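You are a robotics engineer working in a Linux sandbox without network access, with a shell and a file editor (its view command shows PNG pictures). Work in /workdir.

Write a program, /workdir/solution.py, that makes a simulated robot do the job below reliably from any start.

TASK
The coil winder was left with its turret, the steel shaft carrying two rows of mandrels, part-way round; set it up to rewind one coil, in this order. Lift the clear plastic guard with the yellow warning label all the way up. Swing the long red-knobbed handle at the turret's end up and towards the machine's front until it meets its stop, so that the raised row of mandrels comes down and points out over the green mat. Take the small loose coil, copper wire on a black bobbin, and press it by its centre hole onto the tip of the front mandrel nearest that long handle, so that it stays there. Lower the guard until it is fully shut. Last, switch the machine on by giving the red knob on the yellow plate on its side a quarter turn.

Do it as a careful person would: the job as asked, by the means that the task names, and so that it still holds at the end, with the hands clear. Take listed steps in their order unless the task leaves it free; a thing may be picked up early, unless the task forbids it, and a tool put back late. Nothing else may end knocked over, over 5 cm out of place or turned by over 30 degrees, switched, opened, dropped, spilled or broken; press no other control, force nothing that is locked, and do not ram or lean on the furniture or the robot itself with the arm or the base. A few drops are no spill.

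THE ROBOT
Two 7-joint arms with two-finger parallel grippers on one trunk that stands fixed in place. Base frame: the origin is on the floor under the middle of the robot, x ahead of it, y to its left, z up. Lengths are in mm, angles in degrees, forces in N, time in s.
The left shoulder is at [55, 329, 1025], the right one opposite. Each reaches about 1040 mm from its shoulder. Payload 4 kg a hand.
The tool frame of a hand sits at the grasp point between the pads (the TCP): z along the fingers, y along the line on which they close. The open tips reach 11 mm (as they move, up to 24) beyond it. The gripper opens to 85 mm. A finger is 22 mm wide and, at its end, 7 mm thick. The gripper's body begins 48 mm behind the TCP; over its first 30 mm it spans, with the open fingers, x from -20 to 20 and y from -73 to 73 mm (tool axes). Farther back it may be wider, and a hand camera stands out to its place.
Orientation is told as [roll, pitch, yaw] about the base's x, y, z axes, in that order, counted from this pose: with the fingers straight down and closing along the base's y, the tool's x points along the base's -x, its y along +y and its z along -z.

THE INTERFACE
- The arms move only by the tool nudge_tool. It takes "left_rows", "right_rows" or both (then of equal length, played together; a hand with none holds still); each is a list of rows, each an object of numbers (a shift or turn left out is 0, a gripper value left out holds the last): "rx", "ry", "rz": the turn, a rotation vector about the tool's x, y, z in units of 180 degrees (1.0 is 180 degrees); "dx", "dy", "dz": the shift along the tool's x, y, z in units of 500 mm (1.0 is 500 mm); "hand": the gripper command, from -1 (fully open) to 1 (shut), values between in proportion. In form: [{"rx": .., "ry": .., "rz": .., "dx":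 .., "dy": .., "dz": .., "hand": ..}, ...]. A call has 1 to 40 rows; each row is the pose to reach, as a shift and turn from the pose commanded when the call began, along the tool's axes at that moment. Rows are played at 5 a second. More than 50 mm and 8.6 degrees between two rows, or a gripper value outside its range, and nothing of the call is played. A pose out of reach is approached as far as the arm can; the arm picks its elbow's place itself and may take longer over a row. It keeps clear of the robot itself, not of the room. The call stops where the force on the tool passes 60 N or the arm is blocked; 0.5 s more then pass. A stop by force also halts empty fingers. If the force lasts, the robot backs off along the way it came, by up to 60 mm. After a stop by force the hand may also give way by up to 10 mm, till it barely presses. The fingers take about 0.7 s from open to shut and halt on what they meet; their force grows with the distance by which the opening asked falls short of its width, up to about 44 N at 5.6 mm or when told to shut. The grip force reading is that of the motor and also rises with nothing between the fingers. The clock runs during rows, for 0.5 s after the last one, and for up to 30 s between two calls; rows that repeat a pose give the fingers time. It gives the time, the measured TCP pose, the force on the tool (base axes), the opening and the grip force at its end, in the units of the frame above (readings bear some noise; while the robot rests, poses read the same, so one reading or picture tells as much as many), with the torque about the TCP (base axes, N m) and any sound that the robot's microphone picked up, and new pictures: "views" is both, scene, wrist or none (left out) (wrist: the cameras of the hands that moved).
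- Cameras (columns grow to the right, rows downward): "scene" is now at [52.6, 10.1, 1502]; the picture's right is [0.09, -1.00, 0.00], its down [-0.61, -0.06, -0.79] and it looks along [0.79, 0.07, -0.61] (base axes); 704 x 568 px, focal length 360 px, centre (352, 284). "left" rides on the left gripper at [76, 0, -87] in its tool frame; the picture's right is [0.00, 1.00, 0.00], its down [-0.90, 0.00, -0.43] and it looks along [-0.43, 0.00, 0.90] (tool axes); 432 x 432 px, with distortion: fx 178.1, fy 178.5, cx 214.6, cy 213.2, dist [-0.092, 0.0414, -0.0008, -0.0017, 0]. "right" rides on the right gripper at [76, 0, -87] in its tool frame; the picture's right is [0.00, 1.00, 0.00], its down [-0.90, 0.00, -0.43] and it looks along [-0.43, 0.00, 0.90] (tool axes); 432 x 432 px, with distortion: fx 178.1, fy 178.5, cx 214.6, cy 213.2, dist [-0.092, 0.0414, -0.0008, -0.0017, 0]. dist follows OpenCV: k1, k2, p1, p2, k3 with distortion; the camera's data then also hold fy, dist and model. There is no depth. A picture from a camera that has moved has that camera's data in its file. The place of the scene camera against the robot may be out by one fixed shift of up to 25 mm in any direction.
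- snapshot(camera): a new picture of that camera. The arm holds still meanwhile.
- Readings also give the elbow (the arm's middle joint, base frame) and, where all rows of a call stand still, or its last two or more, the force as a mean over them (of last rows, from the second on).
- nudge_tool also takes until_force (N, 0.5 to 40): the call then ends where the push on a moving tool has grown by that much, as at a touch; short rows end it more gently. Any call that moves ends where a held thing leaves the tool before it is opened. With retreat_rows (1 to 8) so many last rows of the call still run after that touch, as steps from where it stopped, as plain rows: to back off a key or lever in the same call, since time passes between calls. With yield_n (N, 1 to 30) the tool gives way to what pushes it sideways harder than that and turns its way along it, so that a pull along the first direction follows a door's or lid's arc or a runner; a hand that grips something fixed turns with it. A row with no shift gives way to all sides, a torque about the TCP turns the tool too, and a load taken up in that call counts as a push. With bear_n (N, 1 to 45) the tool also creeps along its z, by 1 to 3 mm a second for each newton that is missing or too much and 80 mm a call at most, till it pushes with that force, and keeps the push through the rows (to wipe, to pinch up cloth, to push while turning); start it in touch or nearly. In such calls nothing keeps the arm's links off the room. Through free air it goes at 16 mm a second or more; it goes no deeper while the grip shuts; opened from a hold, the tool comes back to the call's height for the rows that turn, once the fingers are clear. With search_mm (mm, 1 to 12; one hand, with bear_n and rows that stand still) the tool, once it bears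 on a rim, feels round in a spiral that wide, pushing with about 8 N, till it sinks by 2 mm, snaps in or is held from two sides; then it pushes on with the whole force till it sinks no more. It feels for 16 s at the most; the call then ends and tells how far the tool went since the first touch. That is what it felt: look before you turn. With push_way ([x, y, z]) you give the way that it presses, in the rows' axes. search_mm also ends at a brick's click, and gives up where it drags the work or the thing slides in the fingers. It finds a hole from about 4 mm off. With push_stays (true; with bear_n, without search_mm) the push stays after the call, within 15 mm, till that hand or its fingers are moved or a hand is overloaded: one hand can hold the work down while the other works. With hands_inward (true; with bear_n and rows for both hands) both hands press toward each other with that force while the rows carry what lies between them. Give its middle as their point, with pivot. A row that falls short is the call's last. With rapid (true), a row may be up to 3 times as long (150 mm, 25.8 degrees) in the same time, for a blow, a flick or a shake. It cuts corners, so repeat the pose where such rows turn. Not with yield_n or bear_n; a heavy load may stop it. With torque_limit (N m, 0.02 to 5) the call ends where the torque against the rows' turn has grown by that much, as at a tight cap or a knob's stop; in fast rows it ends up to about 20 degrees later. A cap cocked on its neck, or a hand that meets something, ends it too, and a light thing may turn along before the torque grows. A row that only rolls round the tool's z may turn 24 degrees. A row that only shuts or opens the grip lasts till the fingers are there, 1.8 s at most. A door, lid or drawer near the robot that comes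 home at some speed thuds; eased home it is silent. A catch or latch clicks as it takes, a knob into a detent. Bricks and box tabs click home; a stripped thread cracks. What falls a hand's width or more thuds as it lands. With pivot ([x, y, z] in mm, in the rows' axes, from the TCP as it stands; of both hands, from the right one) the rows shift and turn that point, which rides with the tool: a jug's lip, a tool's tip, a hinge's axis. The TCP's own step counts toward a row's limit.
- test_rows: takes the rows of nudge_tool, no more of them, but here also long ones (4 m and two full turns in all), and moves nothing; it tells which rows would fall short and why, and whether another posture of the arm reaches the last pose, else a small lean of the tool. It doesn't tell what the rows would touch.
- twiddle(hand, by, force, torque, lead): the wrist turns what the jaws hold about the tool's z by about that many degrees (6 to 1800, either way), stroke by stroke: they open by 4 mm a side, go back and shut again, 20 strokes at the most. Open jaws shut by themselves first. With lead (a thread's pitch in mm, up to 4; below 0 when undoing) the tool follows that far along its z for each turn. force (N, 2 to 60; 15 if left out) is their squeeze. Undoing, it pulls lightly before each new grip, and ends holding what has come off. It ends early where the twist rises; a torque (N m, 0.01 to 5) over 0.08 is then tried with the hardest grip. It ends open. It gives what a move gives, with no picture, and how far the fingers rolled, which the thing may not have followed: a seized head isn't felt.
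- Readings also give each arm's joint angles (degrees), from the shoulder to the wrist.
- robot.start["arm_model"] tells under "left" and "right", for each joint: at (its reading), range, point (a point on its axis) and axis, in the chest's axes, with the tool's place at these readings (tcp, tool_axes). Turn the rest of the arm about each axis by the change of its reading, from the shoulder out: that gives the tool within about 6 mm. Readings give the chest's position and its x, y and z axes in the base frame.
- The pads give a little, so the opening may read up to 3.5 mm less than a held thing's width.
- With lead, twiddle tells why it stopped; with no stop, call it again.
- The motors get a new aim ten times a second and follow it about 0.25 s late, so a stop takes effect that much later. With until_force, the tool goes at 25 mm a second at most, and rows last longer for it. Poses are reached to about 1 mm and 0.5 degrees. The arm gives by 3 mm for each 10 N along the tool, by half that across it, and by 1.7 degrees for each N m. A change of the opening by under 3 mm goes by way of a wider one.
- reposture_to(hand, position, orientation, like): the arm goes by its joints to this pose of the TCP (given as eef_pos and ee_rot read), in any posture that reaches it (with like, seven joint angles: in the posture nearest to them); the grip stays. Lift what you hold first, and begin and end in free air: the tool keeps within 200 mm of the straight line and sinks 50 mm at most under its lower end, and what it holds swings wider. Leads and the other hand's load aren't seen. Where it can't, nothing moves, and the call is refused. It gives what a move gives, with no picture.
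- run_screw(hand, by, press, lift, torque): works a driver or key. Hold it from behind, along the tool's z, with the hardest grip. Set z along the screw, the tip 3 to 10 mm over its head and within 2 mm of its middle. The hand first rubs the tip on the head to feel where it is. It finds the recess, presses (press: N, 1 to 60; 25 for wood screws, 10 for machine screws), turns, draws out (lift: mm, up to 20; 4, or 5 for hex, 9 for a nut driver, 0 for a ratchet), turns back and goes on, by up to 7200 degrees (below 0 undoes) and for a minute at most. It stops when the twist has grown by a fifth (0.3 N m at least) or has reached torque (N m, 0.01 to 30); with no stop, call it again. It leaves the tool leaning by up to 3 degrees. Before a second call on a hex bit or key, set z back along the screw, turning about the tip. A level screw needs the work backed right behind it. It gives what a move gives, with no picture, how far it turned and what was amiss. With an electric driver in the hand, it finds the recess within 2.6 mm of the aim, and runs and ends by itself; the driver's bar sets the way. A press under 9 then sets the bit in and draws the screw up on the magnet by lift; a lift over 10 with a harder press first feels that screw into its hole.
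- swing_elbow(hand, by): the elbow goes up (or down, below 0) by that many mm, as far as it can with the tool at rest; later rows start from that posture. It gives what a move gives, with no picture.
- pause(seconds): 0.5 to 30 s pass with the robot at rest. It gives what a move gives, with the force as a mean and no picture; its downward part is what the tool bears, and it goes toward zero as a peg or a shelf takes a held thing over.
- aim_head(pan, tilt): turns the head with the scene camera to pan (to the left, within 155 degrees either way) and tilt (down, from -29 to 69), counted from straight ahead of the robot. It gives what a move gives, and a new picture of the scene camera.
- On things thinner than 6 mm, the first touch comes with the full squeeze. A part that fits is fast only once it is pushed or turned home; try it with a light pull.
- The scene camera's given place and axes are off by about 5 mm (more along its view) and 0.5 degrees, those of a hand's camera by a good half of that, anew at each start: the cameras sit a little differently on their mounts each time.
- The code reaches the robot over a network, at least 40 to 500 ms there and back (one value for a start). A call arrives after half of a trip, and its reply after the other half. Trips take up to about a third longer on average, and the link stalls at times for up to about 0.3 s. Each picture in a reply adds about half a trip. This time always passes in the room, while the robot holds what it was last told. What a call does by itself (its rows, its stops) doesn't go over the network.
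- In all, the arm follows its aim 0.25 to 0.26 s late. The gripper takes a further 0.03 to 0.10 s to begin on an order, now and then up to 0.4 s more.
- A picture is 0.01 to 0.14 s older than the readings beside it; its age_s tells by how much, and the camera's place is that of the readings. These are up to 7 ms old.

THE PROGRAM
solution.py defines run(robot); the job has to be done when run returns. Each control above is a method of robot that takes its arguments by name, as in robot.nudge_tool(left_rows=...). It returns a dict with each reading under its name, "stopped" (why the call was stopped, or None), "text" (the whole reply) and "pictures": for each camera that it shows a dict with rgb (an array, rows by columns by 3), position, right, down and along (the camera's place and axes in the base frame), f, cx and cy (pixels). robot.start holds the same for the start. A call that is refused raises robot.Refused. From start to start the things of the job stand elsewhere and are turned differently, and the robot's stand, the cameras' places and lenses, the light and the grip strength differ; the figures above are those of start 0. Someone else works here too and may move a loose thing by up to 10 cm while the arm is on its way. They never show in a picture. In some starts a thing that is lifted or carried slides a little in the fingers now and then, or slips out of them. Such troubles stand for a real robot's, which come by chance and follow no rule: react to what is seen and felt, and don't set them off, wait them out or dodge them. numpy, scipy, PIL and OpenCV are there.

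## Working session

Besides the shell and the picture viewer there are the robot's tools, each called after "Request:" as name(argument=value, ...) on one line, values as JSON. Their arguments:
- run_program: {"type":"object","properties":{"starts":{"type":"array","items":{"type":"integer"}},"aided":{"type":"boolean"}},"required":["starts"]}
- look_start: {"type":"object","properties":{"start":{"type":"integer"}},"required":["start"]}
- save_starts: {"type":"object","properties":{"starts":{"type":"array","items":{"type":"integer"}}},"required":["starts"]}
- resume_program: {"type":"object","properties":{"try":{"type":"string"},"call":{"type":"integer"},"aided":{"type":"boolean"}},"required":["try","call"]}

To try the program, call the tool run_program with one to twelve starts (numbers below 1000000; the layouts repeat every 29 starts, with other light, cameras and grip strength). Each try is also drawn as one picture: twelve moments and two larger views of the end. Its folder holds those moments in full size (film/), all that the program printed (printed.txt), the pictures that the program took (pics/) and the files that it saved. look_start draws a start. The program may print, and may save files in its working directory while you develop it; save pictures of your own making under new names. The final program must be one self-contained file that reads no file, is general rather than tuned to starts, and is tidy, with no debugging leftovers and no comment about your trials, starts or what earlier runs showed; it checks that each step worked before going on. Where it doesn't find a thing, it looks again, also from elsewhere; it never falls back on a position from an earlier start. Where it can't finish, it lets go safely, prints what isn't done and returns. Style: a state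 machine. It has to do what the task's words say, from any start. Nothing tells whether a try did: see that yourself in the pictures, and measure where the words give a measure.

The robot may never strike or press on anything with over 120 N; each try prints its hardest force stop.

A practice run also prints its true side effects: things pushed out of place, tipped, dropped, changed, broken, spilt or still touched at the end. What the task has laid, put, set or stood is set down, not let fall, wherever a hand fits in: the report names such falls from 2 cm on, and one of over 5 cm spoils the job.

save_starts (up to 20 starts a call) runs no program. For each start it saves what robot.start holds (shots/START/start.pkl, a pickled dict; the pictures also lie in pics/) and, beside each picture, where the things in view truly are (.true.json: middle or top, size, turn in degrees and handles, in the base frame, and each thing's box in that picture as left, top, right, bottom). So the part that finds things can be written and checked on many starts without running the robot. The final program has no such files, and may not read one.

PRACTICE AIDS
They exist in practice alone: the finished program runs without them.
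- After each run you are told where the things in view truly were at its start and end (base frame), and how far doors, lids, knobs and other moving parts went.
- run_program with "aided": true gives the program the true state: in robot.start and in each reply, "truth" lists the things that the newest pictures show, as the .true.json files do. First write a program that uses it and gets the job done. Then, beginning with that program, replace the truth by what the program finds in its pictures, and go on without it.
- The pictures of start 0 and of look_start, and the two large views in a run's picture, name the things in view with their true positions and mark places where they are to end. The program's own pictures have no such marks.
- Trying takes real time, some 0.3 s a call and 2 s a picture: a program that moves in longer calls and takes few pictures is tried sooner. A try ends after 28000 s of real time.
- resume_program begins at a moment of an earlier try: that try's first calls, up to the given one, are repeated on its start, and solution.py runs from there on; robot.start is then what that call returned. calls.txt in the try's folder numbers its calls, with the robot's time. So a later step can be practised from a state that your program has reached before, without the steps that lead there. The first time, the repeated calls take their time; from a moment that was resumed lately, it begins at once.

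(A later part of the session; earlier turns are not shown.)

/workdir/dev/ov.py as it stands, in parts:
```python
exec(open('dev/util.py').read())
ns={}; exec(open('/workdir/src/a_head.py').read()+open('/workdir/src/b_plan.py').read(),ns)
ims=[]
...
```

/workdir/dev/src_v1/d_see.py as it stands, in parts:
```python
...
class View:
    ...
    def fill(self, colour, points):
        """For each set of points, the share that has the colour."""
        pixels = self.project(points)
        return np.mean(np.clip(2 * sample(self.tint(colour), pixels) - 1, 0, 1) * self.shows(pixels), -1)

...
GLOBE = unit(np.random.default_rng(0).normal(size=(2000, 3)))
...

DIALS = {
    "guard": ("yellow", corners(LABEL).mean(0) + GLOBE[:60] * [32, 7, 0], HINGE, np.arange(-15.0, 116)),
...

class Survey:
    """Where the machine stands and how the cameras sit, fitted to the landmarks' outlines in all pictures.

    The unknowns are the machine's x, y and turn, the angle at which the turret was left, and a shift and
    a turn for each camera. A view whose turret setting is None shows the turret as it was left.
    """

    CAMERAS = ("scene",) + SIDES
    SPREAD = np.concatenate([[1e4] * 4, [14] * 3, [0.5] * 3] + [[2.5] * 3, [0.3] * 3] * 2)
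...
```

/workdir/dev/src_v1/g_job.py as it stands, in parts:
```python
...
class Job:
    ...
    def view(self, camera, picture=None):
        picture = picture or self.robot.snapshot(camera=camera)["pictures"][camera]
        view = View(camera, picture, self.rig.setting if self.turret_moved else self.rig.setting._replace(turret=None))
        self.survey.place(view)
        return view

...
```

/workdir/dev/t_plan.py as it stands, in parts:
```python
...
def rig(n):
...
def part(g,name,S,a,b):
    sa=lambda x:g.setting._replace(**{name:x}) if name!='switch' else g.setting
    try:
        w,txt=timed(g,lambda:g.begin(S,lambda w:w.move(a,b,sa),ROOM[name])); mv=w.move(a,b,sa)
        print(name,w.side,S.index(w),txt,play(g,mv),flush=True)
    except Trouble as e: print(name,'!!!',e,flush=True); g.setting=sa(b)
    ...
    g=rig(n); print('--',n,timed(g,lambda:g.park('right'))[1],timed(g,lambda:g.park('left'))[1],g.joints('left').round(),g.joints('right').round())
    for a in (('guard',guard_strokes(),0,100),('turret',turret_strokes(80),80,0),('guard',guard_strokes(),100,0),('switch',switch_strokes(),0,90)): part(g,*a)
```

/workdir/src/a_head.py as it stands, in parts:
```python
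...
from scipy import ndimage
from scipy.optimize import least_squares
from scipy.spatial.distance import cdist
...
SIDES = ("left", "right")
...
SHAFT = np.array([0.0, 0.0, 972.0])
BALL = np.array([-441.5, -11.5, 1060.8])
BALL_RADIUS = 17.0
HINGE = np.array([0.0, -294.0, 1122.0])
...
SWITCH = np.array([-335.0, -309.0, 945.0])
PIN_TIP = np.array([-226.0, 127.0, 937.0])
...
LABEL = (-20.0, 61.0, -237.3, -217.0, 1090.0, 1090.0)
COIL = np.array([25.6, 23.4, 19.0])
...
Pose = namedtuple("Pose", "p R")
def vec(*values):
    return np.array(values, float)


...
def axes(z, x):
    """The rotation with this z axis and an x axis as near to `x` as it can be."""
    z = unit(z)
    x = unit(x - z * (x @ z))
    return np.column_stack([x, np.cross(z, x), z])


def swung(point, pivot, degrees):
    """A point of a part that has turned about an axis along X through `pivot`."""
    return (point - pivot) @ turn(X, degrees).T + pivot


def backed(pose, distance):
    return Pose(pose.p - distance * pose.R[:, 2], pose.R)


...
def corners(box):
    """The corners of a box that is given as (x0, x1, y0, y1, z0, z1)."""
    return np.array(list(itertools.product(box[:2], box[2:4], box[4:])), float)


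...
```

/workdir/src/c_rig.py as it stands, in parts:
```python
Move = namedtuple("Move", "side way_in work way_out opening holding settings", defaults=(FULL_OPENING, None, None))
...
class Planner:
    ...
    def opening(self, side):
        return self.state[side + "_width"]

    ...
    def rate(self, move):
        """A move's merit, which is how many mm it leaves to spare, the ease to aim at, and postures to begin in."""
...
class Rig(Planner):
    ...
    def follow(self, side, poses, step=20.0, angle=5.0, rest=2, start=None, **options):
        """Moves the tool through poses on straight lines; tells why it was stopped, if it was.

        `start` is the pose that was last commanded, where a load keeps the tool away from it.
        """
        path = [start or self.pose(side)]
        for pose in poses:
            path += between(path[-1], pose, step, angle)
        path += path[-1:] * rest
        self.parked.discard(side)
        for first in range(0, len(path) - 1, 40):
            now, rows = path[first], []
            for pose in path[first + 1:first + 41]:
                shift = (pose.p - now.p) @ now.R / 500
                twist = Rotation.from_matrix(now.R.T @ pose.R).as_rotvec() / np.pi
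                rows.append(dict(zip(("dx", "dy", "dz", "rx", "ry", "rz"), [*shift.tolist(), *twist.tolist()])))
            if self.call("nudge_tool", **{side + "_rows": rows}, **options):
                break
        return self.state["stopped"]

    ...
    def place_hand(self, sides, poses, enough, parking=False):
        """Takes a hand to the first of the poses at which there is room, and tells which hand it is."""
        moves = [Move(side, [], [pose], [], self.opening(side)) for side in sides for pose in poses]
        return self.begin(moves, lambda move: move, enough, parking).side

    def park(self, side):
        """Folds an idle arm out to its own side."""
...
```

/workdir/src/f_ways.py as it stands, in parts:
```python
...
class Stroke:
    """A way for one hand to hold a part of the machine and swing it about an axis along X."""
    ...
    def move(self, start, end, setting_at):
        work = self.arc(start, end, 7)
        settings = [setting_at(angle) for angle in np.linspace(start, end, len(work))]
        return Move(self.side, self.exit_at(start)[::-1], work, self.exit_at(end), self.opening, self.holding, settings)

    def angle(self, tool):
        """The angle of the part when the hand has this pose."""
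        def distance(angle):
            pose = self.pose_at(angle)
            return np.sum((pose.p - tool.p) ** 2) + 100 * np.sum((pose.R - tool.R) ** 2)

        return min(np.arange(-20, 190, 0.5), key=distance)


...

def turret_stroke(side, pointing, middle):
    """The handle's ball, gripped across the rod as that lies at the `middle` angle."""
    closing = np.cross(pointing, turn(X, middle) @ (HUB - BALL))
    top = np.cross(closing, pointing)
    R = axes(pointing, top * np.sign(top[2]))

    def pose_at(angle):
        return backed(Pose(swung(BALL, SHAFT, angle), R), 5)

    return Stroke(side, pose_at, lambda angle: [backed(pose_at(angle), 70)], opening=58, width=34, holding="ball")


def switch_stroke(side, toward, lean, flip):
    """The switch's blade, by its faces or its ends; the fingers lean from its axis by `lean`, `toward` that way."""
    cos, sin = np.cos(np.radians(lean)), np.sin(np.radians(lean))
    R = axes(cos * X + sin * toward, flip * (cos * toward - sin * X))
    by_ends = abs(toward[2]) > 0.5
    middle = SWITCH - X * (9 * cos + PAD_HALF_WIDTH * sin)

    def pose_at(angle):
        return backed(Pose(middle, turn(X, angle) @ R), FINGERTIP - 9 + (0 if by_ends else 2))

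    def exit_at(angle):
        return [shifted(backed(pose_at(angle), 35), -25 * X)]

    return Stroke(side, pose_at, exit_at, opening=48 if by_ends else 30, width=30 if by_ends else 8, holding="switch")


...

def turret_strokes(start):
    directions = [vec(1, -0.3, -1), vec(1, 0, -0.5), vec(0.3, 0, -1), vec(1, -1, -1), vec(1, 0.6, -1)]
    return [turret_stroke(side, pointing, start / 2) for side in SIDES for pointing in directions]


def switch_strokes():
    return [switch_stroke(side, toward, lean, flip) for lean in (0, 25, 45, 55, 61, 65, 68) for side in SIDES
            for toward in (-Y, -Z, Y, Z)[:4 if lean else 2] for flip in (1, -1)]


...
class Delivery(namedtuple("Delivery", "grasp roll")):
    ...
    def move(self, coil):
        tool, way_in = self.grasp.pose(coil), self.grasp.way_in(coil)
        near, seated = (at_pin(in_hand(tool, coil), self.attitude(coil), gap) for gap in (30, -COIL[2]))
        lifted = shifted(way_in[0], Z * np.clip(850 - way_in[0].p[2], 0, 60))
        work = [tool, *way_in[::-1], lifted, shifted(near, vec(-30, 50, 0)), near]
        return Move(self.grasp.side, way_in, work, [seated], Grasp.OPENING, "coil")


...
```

View /workdir/runs/013_start2/film.png

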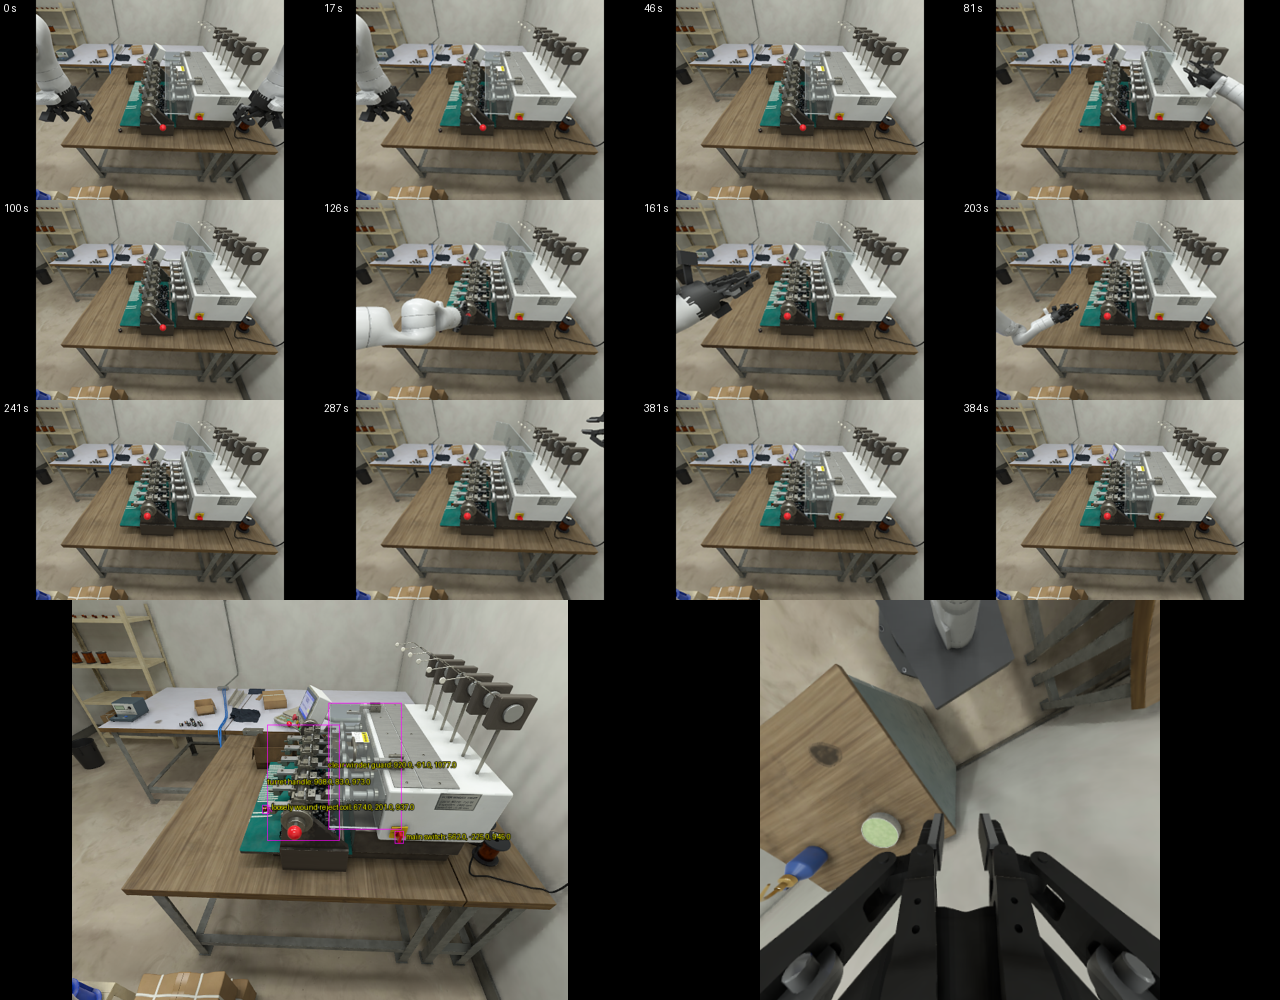

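```bash
cd /workdir && grep -B6 -A16 "held thing left" runs/013_start1/log.txt | cut -c1-250; echo ======; for r in 013_start10 013_start11 013_start15 013_start5 012_start0; do echo == $r; grep -E "w(9|10|8|3[345])\.[0-9]" runs/$r/log.txt | grep -v " rep " | sed -E 's/nudge_tool //; s/coil=[^ ]* [^ ]* [^ ]*//' | cut -c1-200; done
```

```text
======
== 013_start10
33 t72 right rows2 p[-142.7, -175.9, 1127.8] z[0.79, -0.01, -0.62] F[-0.6, -2.8, 1.1] T[0.01, -0.06, -0.01] w9.8  guard=-0.0 handle=80.0  switch=0.0
34 t79 right rows36 p[-143.2, -319.3, 1239.1] z[0.77, 0.62, 0.15] F[-0.9, 15.5, -9.3] T[-0.04, -0.18, -0.1] w9.8  guard=97.1 handle=80.0  switch=0.0
60 t154 left rows2 p[-445.6, -88.7, 979.9] z[0.7, -0.21, -0.69] F[-0.1, -0.6, 0.5] T[0.18, 0.34, -0.06] w34.7  guard=97.2 handle=80.1  switch=0.0
61 t161 left rows32 p[-446.0, -3.9, 1068.3] z[0.69, -0.22, -0.69] F[-4.5, -3.4, -1.9] T[-0.3, -0.18, 0.1] w34.6  | heard: click guard=97.2 handle=0.3  switch=0.0
150 t359 right rows2 p[-142.4, -322.2, 1239.1] z[0.79, 0.61, 0.11] F[0.2, -0.2, 0.5] T[-0.13, -0.06, -0.03] w9.9  guard=97.2 handle=0.0  switch=0.0
151 t367 right rows36 p[-142.0, -175.2, 1132.4] z[0.8, -0.03, -0.6] F[-2.0, -4.1, 16.1] T[-0.03, -0.24, -0.06] w9.9  guard=-0.0 handle=0.0  switch=0.0
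152 t369 right rows6 p[-142.0, -175.2, 1131.4] z[0.8, -0.04, -0.59] F[-2.6, -3.8, 29.2] T[-0.04, -0.59, -0.13] w9.9  guard=-0.0 handle=0.0  switch=0.0
== 013_start11
29 t72 right rows2 p[-143.6, -172.7, 1128.5] z[0.79, 0.0, -0.62] F[1.5, 1.1, -0.4] T[0.13, 0.01, 0.13] w9.9  guard=-0.0 handle=80.0  switch=0.0
54 t147 right rows2 p[-143.8, -173.0, 1134.8] z[0.79, 0.03, -0.61] F[1.1, 2.8, 0.1] T[0.08, 0.14, -0.12] w9.4  guard=5.4 handle=80.0  switch=0.0
55 t155 right rows35 p[-142.9, -315.2, 1238.5] z[0.77, 0.62, 0.14] F[6.2, 15.0, 1.2] T[0.0, -0.07, 0.09] w10.0  guard=93.7 handle=80.0  switch=0.0
56 t158 right rows9 p[-143.4, -328.7, 1236.3] z[0.79, 0.6, 0.15] F[7.1, 16.7, 1.5] T[-0.09, -0.06, 0.16] w10.0  guard=100.0 handle=80.0  switch=0.0
78 t212 left rows2 p[-445.9, -88.6, 978.7] z[0.69, -0.21, -0.7] F[-4.4, 0.5, -0.3] T[-0.06, -0.26, -0.08] w34.6  guard=100.0 handle=80.1  switch=0.0
79 t219 left rows32 p[-446.0, -4.4, 1066.0] z[0.69, -0.21, -0.69] F[-6.0, -3.9, -2.5] T[-0.19, -0.13, 0.09] w34.9  | heard: click guard=100.0 handle=-0.0  switch=0.0
144 t390 right rows2 p[-143.3, -321.7, 1238.9] z[0.79, 0.61, 0.11] F[-0.7, 0.8, 0.0] T[-0.14, 0.09, -0.01] w10.2  guard=100.0 handle=0.0  switch=0.0
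145 t398 right rows36 p[-143.4, -172.9, 1128.9] z[0.79, -0.03, -0.61] F[1.9, 4.3, 5.2] T[0.18, 0.07, -0.12] w10.2  | heard: thud guard=-0.0 handle=0.0  switch=0.0
173 t465 left rows2 p[-359.0, -309.0, 945.0] z[1.0, -0.0, 0.0] F[-0.1, 0.5, -1.0] T[0.06, -0.05, 0.11] w8.9  guard=-0.0 handle=0.0  switch=0.2
174 t473 left rows35 p[-359.1, -308.3, 944.5] z[1.0, 0.0, -0.0] F[-2.0, 2.6, -0.1] T[-0.63, 0.08, 0.08] w10.7  | heard: click guard=-0.0 handle=0.0  switch=90.0
== 013_start15
32 t79 right rows2 p[-142.1, -173.7, 1128.5] z[0.79, 0.0, -0.61] F[-0.2, -1.0, -0.4] T[0.01, -0.03, -0.1] w10.1  guard=-0.0 handle=80.0  switch=0.0
33 t87 right rows36 p[-141.6, -313.5, 1238.9] z[0.78, 0.61, 0.16] F[10.4, 15.9, -1.8] T[0.13, -0.31, 0.02] w10.1  guard=94.3 handle=80.0  switch=0.0
34 t89 right rows9 p[-142.1, -325.6, 1237.5] z[0.79, 0.6, 0.15] F[14.7, 19.7, -0.7] T[-0.16, -0.25, 0.16] w10.1  guard=100.0 handle=80.0  switch=0.0
54 t132 left rows2 p[-445.3, -89.0, 978.0] z[0.69, -0.21, -0.69] F[2.8, -1.7, 0.9] T[-0.06, -0.08, -0.02] w34.1  guard=100.0 handle=80.8  switch=0.0
55 t139 left rows32 p[-446.0, -6.1, 1067.5] z[0.69, -0.22, -0.69] F[-3.4, -6.9, 1.3] T[-0.52, -0.49, 0.14] w35.1  guard=100.0 handle=4.2  switch=0.0
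134 t315 right rows2 p[-143.1, -320.4, 1239.0] z[0.79, 0.61, 0.11] F[0.1, 0.4, 1.3] T[0.16, 0.03, 0.0] w9.9  guard=100.0 handle=-0.0  switch=0.0
135 t323 right rows36 p[-143.2, -173.5, 1127.9] z[0.79, -0.02, -0.61] F[0.7, 2.3, 5.3] T[0.26, -0.02, -0.03] w9.9  | heard: thud guard=-0.0 handle=-0.0  switch=0.0
163 t388 left rows2 p[-359.1, -309.1, 945.1] z[1.0, 0.0, 0.0] F[1.0, -0.1, -0.3] T[0.04, 0.18, 0.16] w9.0  guard=-0.0 handle=-0.0  switch=0.1
164 t396 left rows35 p[-359.1, -308.8, 945.3] z[1.0, 0.0, -0.01] F[0.3, -0.3, -1.6] T[-1.18, -0.01, -0.01] w10.3  | heard: click guard=-0.0 handle=-0.0  switch=90.0
== 013_start5
36 t86 right rows2 p[-145.4, -175.1, 1129.9] z[0.79, -0.0, -0.62] F[-0.8, -1.0, 0.3] T[-0.13, 0.04, -0.17] w9.6  guard=-0.0 handle=80.0  switch=0.0
37 t94 right rows36 p[-145.3, -312.0, 1239.1] z[0.77, 0.62, 0.15] F[2.0, 15.1, 1.0] T[0.01, -0.33, 0.06] w9.6  guard=92.7 handle=80.0  switch=0.0
38 t96 right rows10 p[-145.4, -327.7, 1237.5] z[0.78, 0.61, 0.15] F[-1.6, 16.2, 1.9] T[-0.13, -0.24, 0.32] w9.6  guard=100.0 handle=80.0  switch=0.0
65 t154 left rows2 p[-444.9, -86.9, 978.5] z[0.69, -0.21, -0.69] F[-3.3, 2.8, 0.3] T[0.1, 0.18, -0.04] w34.2  guard=100.0 handle=80.0  switch=0.0
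66 t161 left rows32 p[-446.1, -10.5, 1064.7] z[0.69, -0.22, -0.69] F[-3.8, -12.9, -12.7] T[-0.21, -0.12, 0.05] w34.2  | heard: click guard=100.0 handle=-0.0  switch=0.0
== 012_start0
28 t71 right rows2 p[-142.0, -174.0, 1128.9] z[0.79, 0.0, -0.61] F[-1.6, 1.0, 1.4] T[-0.12, 0.03, -0.06] w10.0  guard=-0.0 handle=80.0  switch=0.0
29 t79 right rows36 p[-142.2, -317.6, 1239.2] z[0.78, 0.61, 0.15] F[12.1, 14.4, 2.0] T[0.01, -0.27, 0.09] w10.0  guard=97.1 handle=80.0  switch=0.0
30 t82 right rows8 p[-142.2, -323.6, 1238.2] z[0.79, 0.6, 0.14] F[16.7, 20.0, 5.6] T[-0.23, -0.34, 0.23] w10.0  guard=100.0 handle=80.0  switch=0.0
52 t131 left rows2 p[-444.8, -87.7, 978.7] z[0.69, -0.21, -0.7] F[-2.9, 2.6, -0.6] T[0.35, 0.56, -0.21] w34.8  guard=100.0 handle=79.9  switch=0.0
53 t139 left rows32 p[-446.5, -8.3, 1065.3] z[0.69, -0.22, -0.69] F[3.5, -16.9, -17.8] T[-0.3, 0.27, 0.22] w34.8  | heard: click guard=100.0 handle=-0.0  switch=0.0
130 t326 right rows2 p[-143.2, -320.4, 1239.1] z[0.79, 0.61, 0.1] F[-0.1, -0.2, 1.7] T[0.0, 0.01, 0.04] w9.7  guard=100.0 handle=-0.0  switch=0.0
131 t334 right rows36 p[-143.0, -173.4, 1127.9] z[0.79, -0.03, -0.61] F[1.7, 2.8, 4.8] T[0.22, -0.08, -0.22] w9.7  | heard: thud guard=-0.0 handle=-0.0  switch=0.0
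148 t374 left rows2 p[-361.7, -302.6, 945.1] z[0.9, -0.43, -0.01] F[1.2, 0.2, -0.7] T[0.11, 0.19, -0.03] w8.7  guard=-0.0 handle=-0.0  switch=0.0
149 t382 left rows35 p[-361.7, -309.2, 951.3] z[0.9, 0.02, -0.43] F[-2.1, 4.7, -2.8] T[-1.36, 0.14, -0.07] w10.2  | heard: click guard=-0.0 handle=-0.0  switch=90.0
```

```bash
cd /workdir && grep -B4 -A16 "held thing left" runs/013_start11/log.txt | cut -c1-250; grep -B3 -A3 "held thing left" runs/01[345]*/log.txt | grep -v start11 | cut -c1-250; cat runs/013_start11/printed.txt; grep -A28 "^--- 30 " runs/013_start11/texts.txt | cut -c1-250
```

```text
27 t0 snapshot right
  >> learn (0.6s) [951.51, 82.53, -0.07, 80.02] doubt [0.46, 0.98, 0.11, 0.47] seen [('r', 'label', 26)]
28 t71 nudge_tool right rows18 p[-143.9, -173.3, 1128.3] z[0.79, 0.0, -0.62] F[1.0, -0.1, -0.5] T[-0.01, 0.02, -0.01] w28.0  guard=-0.0 handle=80.0 coil=[-278.9, 326.1, 719.0],140.0,0 switch=0.0
29 t72 nudge_tool right rows2 p[-143.6, -172.7, 1128.5] z[0.79, 0.0, -0.62] F[1.5, 1.1, -0.4] T[0.13, 0.01, 0.13] w9.9  guard=-0.0 handle=80.0 coil=[-278.9, 326.1, 719.0],140.0,0 switch=0.0
30 t76 nudge_tool right rows36 p[-142.2, -215.6, 1211.0] z[0.8, 0.41, -0.44] F[0.0, -0.9, 0.3] T[0.05, 0.02, 0.04] w0.0  STOP stopped in row 13 (right hand): the held thing left the tool; the commanded pose is now the measured one guard=9.5 handle=80
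31 t82 nudge_tool right rows25 p[-142.3, -328.3, 1237.1] z[0.79, 0.6, 0.14] F[1.0, -0.5, -0.9] T[-0.01, -0.0, -0.04] w0.0  guard=5.6 handle=80.0 coil=[-278.9, 326.1, 719.0],140.0,0 switch=0.0
32 t84 nudge_tool right rows2 p[-142.4, -328.2, 1237.2] z[0.79, 0.6, 0.14] F[0.6, 1.4, 0.3] T[-0.03, 0.01, -0.03] w27.7  guard=5.6 handle=80.0 coil=[-278.9, 326.1, 719.0],140.0,0 switch=0.0
33 t88 nudge_tool right rows16 p[-284.4, -388.1, 1248.0] z[0.79, 0.6, 0.15] F[-0.1, 0.1, -0.5] T[0.02, -0.01, 0.0] w27.7  guard=5.6 handle=80.0 coil=[-278.9, 326.1, 719.0],140.0,0 switch=0.0
34 t0 snapshot right
  >> choose (0.1s) Move #4  merit 41.4 q[47.0, 13.0, 113.0, 82.0, -12.0, 103.0, -161.0]
35 t95 rep right p[-811.0, -227.0, 1450.0] dq79 want[-52.0, 75.0, -157.0, 133.0, 152.0, 6.0, 61.0] got[-107.0, 44.0, -131.0, 132.0, 85.0, -73.0, 116.0] 
36 t101 rep right p[-621.0, -45.0, 1298.0] dq5 
37 t104 rep right p[-553.0, -16.0, 1009.0] dq3 
38 t107 rep right p[-567.0, -172.0, 859.0] dq3 
39 t110 rep right p[-638.0, -309.0, 907.0] dq1 
40 t113 rep right p[-615.0, -405.0, 959.0] dq1 
41 t116 rep right p[-611.0, -476.0, 1031.0] dq0 
42 t119 rep right p[-624.0, -545.0, 1111.0] dq0 
43 t121 rep right p[-674.0, -625.0, 1195.0] dq4 
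44 t0 snapshot scene
  >> angle_of (0.0s) guard 3.0
--
runs/013_start5/log.txt-328 t889 rep left p[-562.0, 245.0, 785.0] dq4 
runs/013_start5/log.txt-329 t892 rep left p[-514.0, 446.0, 727.0] dq4 
runs/013_start5/log.txt-330 t894 rep left p[-661.0, 721.0, 707.0] dq2 
runs/013_start5/log.txt:331 t896 rep left p[-642.0, 733.0, 715.0] dq36 want[-24.0, 42.0, -26.0, 61.0, -54.0, -49.0, -81.0] got[-49.0, 75.0, -14.0, 88.0, -90.0, -78.0, -74.0]  STOP stopped (left hand): the held thing left the tool; the commanded pose 
Trouble with lifting the guard: the guard is at 3 degrees
Done: the turret is at its stop, the coil on its mandrel, the guard shut and the machine on.
frame [951.29, 83.73, 0.06, 80.0] calls 183 cpu 20
--- 30 nudge_tool {'right_rows': [{'dx': -0.012806907426920273, 'dy': -0.0039821865219840935, 'dz': -0.009397560479229133, 'rx': -0.012050639814247326, 'ry': -0.0011492414320598053, 'rz': 0.017712419407901123}, {'dx': 
time: 76.1
left_eef_pos: [28.1, 627.6, 1194.9]
left_ee_rot: [-0.1, 0.0, 95.0]
left_force: [0.8, -0.7, -0.6]
left_wrist_torque: [0.02, -0.02, 0.02]
left_width: 85.0
left_gripper_force: 0.1
left_joint angles: [-1.2, -17.9, 69.3, 82.0, 17.1, 103.8, 158.8]
left_elbow: [-63.7, 337.1, 1425.9]
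right_eef_pos: [809.0, -132.9, 1211.0]
right_ee_rot: [56.5, -36.6, -41.6]
right_force: [0.0, -0.9, 0.3]
right_wrist_torque: [0.05, 0.02, 0.04]
right_width: 0.0
right_gripper_force: 16.8
right_joint angles: [-24.2, 62.1, -104.3, 69.7, 96.7, 54.4, 100.8]
right_elbow: [393.6, -491.1, 1226.8]
right joints allow a turn about the tool's z of: [280.0, -70.0]
chest position: [0.0, -0.2, 1024.8]
chest axes: [[1.0, -0.0001, 0.0], [0.0001, 1.0, 0.0], [0.0, 0.0, 1.0]]
head pan, tilt: [2.4, 31.5]
stopped in row 13 (right hand): the held thing left the tool; the commanded pose is now the measured one
--- 31 nudge_tool {'right_rows': [{'dx': -0.005466313953337349, 'dy': 0.0004961064603600025, 'dz': -0.005458101986484204, 'rx': -0.010858552238722634, 'ry': 0.002865803891935686, 'rz': 0.015815400425460494}, {'dx': -0.
time: 82.0
left_eef_pos: [28.1, 627.7, 1194.8]
left_ee_rot: [-0.1, 0.0, 95.0]
left_force: [-0.9, -0.4, -0.3]
left_mean force: [-0.11, 0.23, 0.05]
```

```bash
cd /workdir && python3 - <<'EOF'
import re
def sub(path, old, new):
    s=open(path).read(); assert s.count(old)==1,(path,old[:60],s.count(old)); open(path,'w').write(s.replace(old,new))
sub('src/a_head.py','from scipy.optimize import least_squares','from scipy.optimize import least_squares, minimize_scalar')
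sub('src/f_ways.py','''        return min(np.arange(-20, 190, 0.5), key=distance)
''','''        near = min(range(-20, 190, 5), key=distance)
        return minimize_scalar(distance, bounds=(near - 5, near + 5), method="bounded").x
''')
s=open('src/f_ways.py').read()
a=s.index('def turret_stroke('); b=s.index('def switch_stroke(')
s=s[:a]+'''def turret_stroke(side, pointing, flip):
    """The handle's ball; the hand rolls so that the fingers always close along the way that the ball goes."""
    def pose_at(angle):
        ball = swung(BALL, SHAFT, angle)
        return backed(Pose(ball, axes(pointing, flip * np.cross(np.cross(X, ball - SHAFT), pointing))), 5)

    return Stroke(side, pose_at, lambda angle: [backed(pose_at(angle), 70)], opening=58, width=34, holding="ball")


'''+s[b:]
a=s.index('def turret_strokes('); b=s.index('def switch_strokes(')
s=s[:a]+'''def turret_strokes():
    directions = [vec(1, -0.2, -0.5), vec(1, -0.3, -1), X, vec(1, -0.6, -0.3), vec(1, 0.4, -0.6)]
    return [turret_stroke(side, pointing, flip) for side in SIDES for pointing in directions for flip in (-1, 1)]


'''+s[b:]
open('src/f_ways.py','w').write(s)

s=open('src/d_see.py').read()
a=s.index('DIALS = {'); b=s.index('class Survey:')
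s=s[:a]+'''def dial(colour, points, pivot, angles):
    return colour, np.array([swung(points, pivot, angle) for angle in angles]), angles


DEPTHS = np.arange(-4.0, 32)
SCALES = {
    "guard": dial("yellow", corners(LABEL).mean(0) + GLOBE[:60] * [32, 7, 0], HINGE, np.arange(-15, 116)),
    "turret": dial("red", BALL + 0.9 * BALL_RADIUS * GLOBE[:60], SHAFT, np.arange(-15, 181)),
    "switch": dial("red", np.vstack([SWITCH + vec(-16, y, 0) + GLOBE[:30] * [2, 3, 3] for y in (-11, 11)]), SWITCH,
                   np.arange(-45, 136, 3)),
    "coil": ("copper", np.array([PIN_TIP + (COIL[2] / 2 - depth) * Y + 7 * GLOBE[:60] for depth in DEPTHS]), DEPTHS),
}
"""For each part, the colour that marks it and where that colour is at each of the part's positions."""


def gauge(views, part):
    """The angle of a part that turns, or how far the coil is on the pin; None where the views don't show it."""
    colour, places, positions = SCALES[part]
    fills = np.array([view.fill(colour, places) for view in views])
    total = fills.sum(0)
    if fills[:, np.argmax(total)].max() < 0.45:
        return None
    weights = np.maximum(total - 0.8 * total.max() - 0.2 * total.min(), 0)
    patches = ndimage.label(weights > 0)[0]
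    return np.average(positions, weights=weights * (patches == patches[np.argmax(total)]))


'''+s[b:]
open('src/d_see.py','w').write(s)
sub('src/c_rig.py','''        moves = [Move(side, [], [pose], [], self.opening(side)) for side in sides for pose in poses]
''','''        moves = [Move(side, [], [pose], [], max(self.opening(side), 0 if parking else 44))
                 for side in sides for pose in poses]
''')
sub('dev/t_plan.py','turret_strokes(80)','turret_strokes()')
EOF
cat > dev/t_tur.py <<'EOF'
exec(open('/workdir/dev/t_plan.py').read().split("if __name__")[0])
for n in map(int,sys.argv[1:]):
    g=rig(n); g.park('right'); g.park('left'); g.setting=Setting(100,80)
    sa=lambda x:g.setting._replace(turret=x)
    print(n,[round(g.rate(s.move(80,0,sa))[0]) for s in turret_strokes()])
    part(g,'turret',turret_strokes(),80,0)
EOF
export OMP_NUM_THREADS=1; (python3 -W ignore dev/t_tur.py 0 1 2 10 > v/a.txt & python3 -W ignore dev/t_tur.py 11 5 15 13 > v/b.txt; wait); cat v/a.txt v/b.txt
```

```text
0 [57, 51, 74, 53, 26, 23, 0, 0, 43, 44, 55, 57, 60, 60, 12, 12, 20, 26, 0, 0]
turret left 0 [rows 44 routes 1 gen 1 least [41. 38.] 1s] gap 83 ease 38 q [ 55.  26. -31. 125.  97.  70. 124.] park [rows 36 routes 1 gen 1 least [45. 48.] 1s]
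1 [70, 71, 74, 74, 45, 44, 0, 0, 61, 57, 72, 74, 72, 72, 12, 23, 42, 44, 14, 13]
turret left 0 [rows 42 routes 1 gen 1 least [41. 34.] 1s] gap 83 ease 34 q [ 56.  25. -19. 124. 102.  60. 125.] park [rows 37 routes 1 gen 1 least [36. 48.] 1s]
2 [49, 48, 74, 74, 21, 26, 0, 0, 49, 43, 51, 49, 57, 56, 23, 23, 11, 11, 30, 29]
turret left 0 [rows 38 routes 1 gen 1 least [44. 39.] 1s] gap 83 ease 38 q [ 58.  20. -23. 134.  99.  64. 119.] park [rows 31 routes 1 gen 1 least [42. 43.] 1s]
10 [83, 83, 74, 74, 36, 36, 86, 86, 42, 9, 27, 26, 54, 57, 20, 22, 13, 11, 0, 0]
turret left 0 [rows 50 routes 1 gen 1 least [43. 55.] 1s] gap 83 ease 75 q [ 36.  36. -52. 120. -46. -50. -42.] park [rows 47 routes 1 gen 1 least [47. 35.] 1s]
11 [58, 54, 74, 74, 37, 35, 0, 0, 63, 63, 60, 62, 68, 70, 31, 29, 45, 51, 57, 56]
turret left 0 [rows 39 routes 1 gen 1 least [41. 59.] 1s] gap 83 ease 40 q [ 48.  22. -25. 131. 106.  60. 121.] park [rows 32 routes 1 gen 1 least [43. 41.] 1s]
5 [25, 25, 69, 43, 0, 0, 0, 0, 49, 52, 0, 0, 0, 0, 27, 24, 0, 0, 69, 68]
turret left 0 [rows 93 routes 1 gen 1 least [40. 28.] 2s] gap 83 ease 25 q [ 19.  43. -83. 141. 100. 103. 122.] park [rows 59 routes 1 gen 2 least [39. 28.] 1s]
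15 [45, 45, 73, 59, 0, 0, 0, 0, 65, 62, 4, 4, 8, 8, 38, 42, 0, 0, 67, 76]
turret left 0 [rows 93 routes 1 gen 1 least [42. 32.] 2s] gap 83 ease 46 q [ 10.  39. -76. 138. 110.  90. 128.] park [rows 55 routes 1 gen 2 least [48. 47.] 1s]
13 [29, 0, 56, 26, 0, 0, 74, 40, 0, 0, 0, 0, 34, 30, 0, 0, 12, 12, 0, 0]
turret left 0 [rows 68 routes 1 gen 1 least [41. 29.] 1s] gap 83 ease 29 q [ 53.  40. -49. 110. 123.  56. 143.] park [rows 51 routes 1 gen 1 least [36. 47.] 1s]
```

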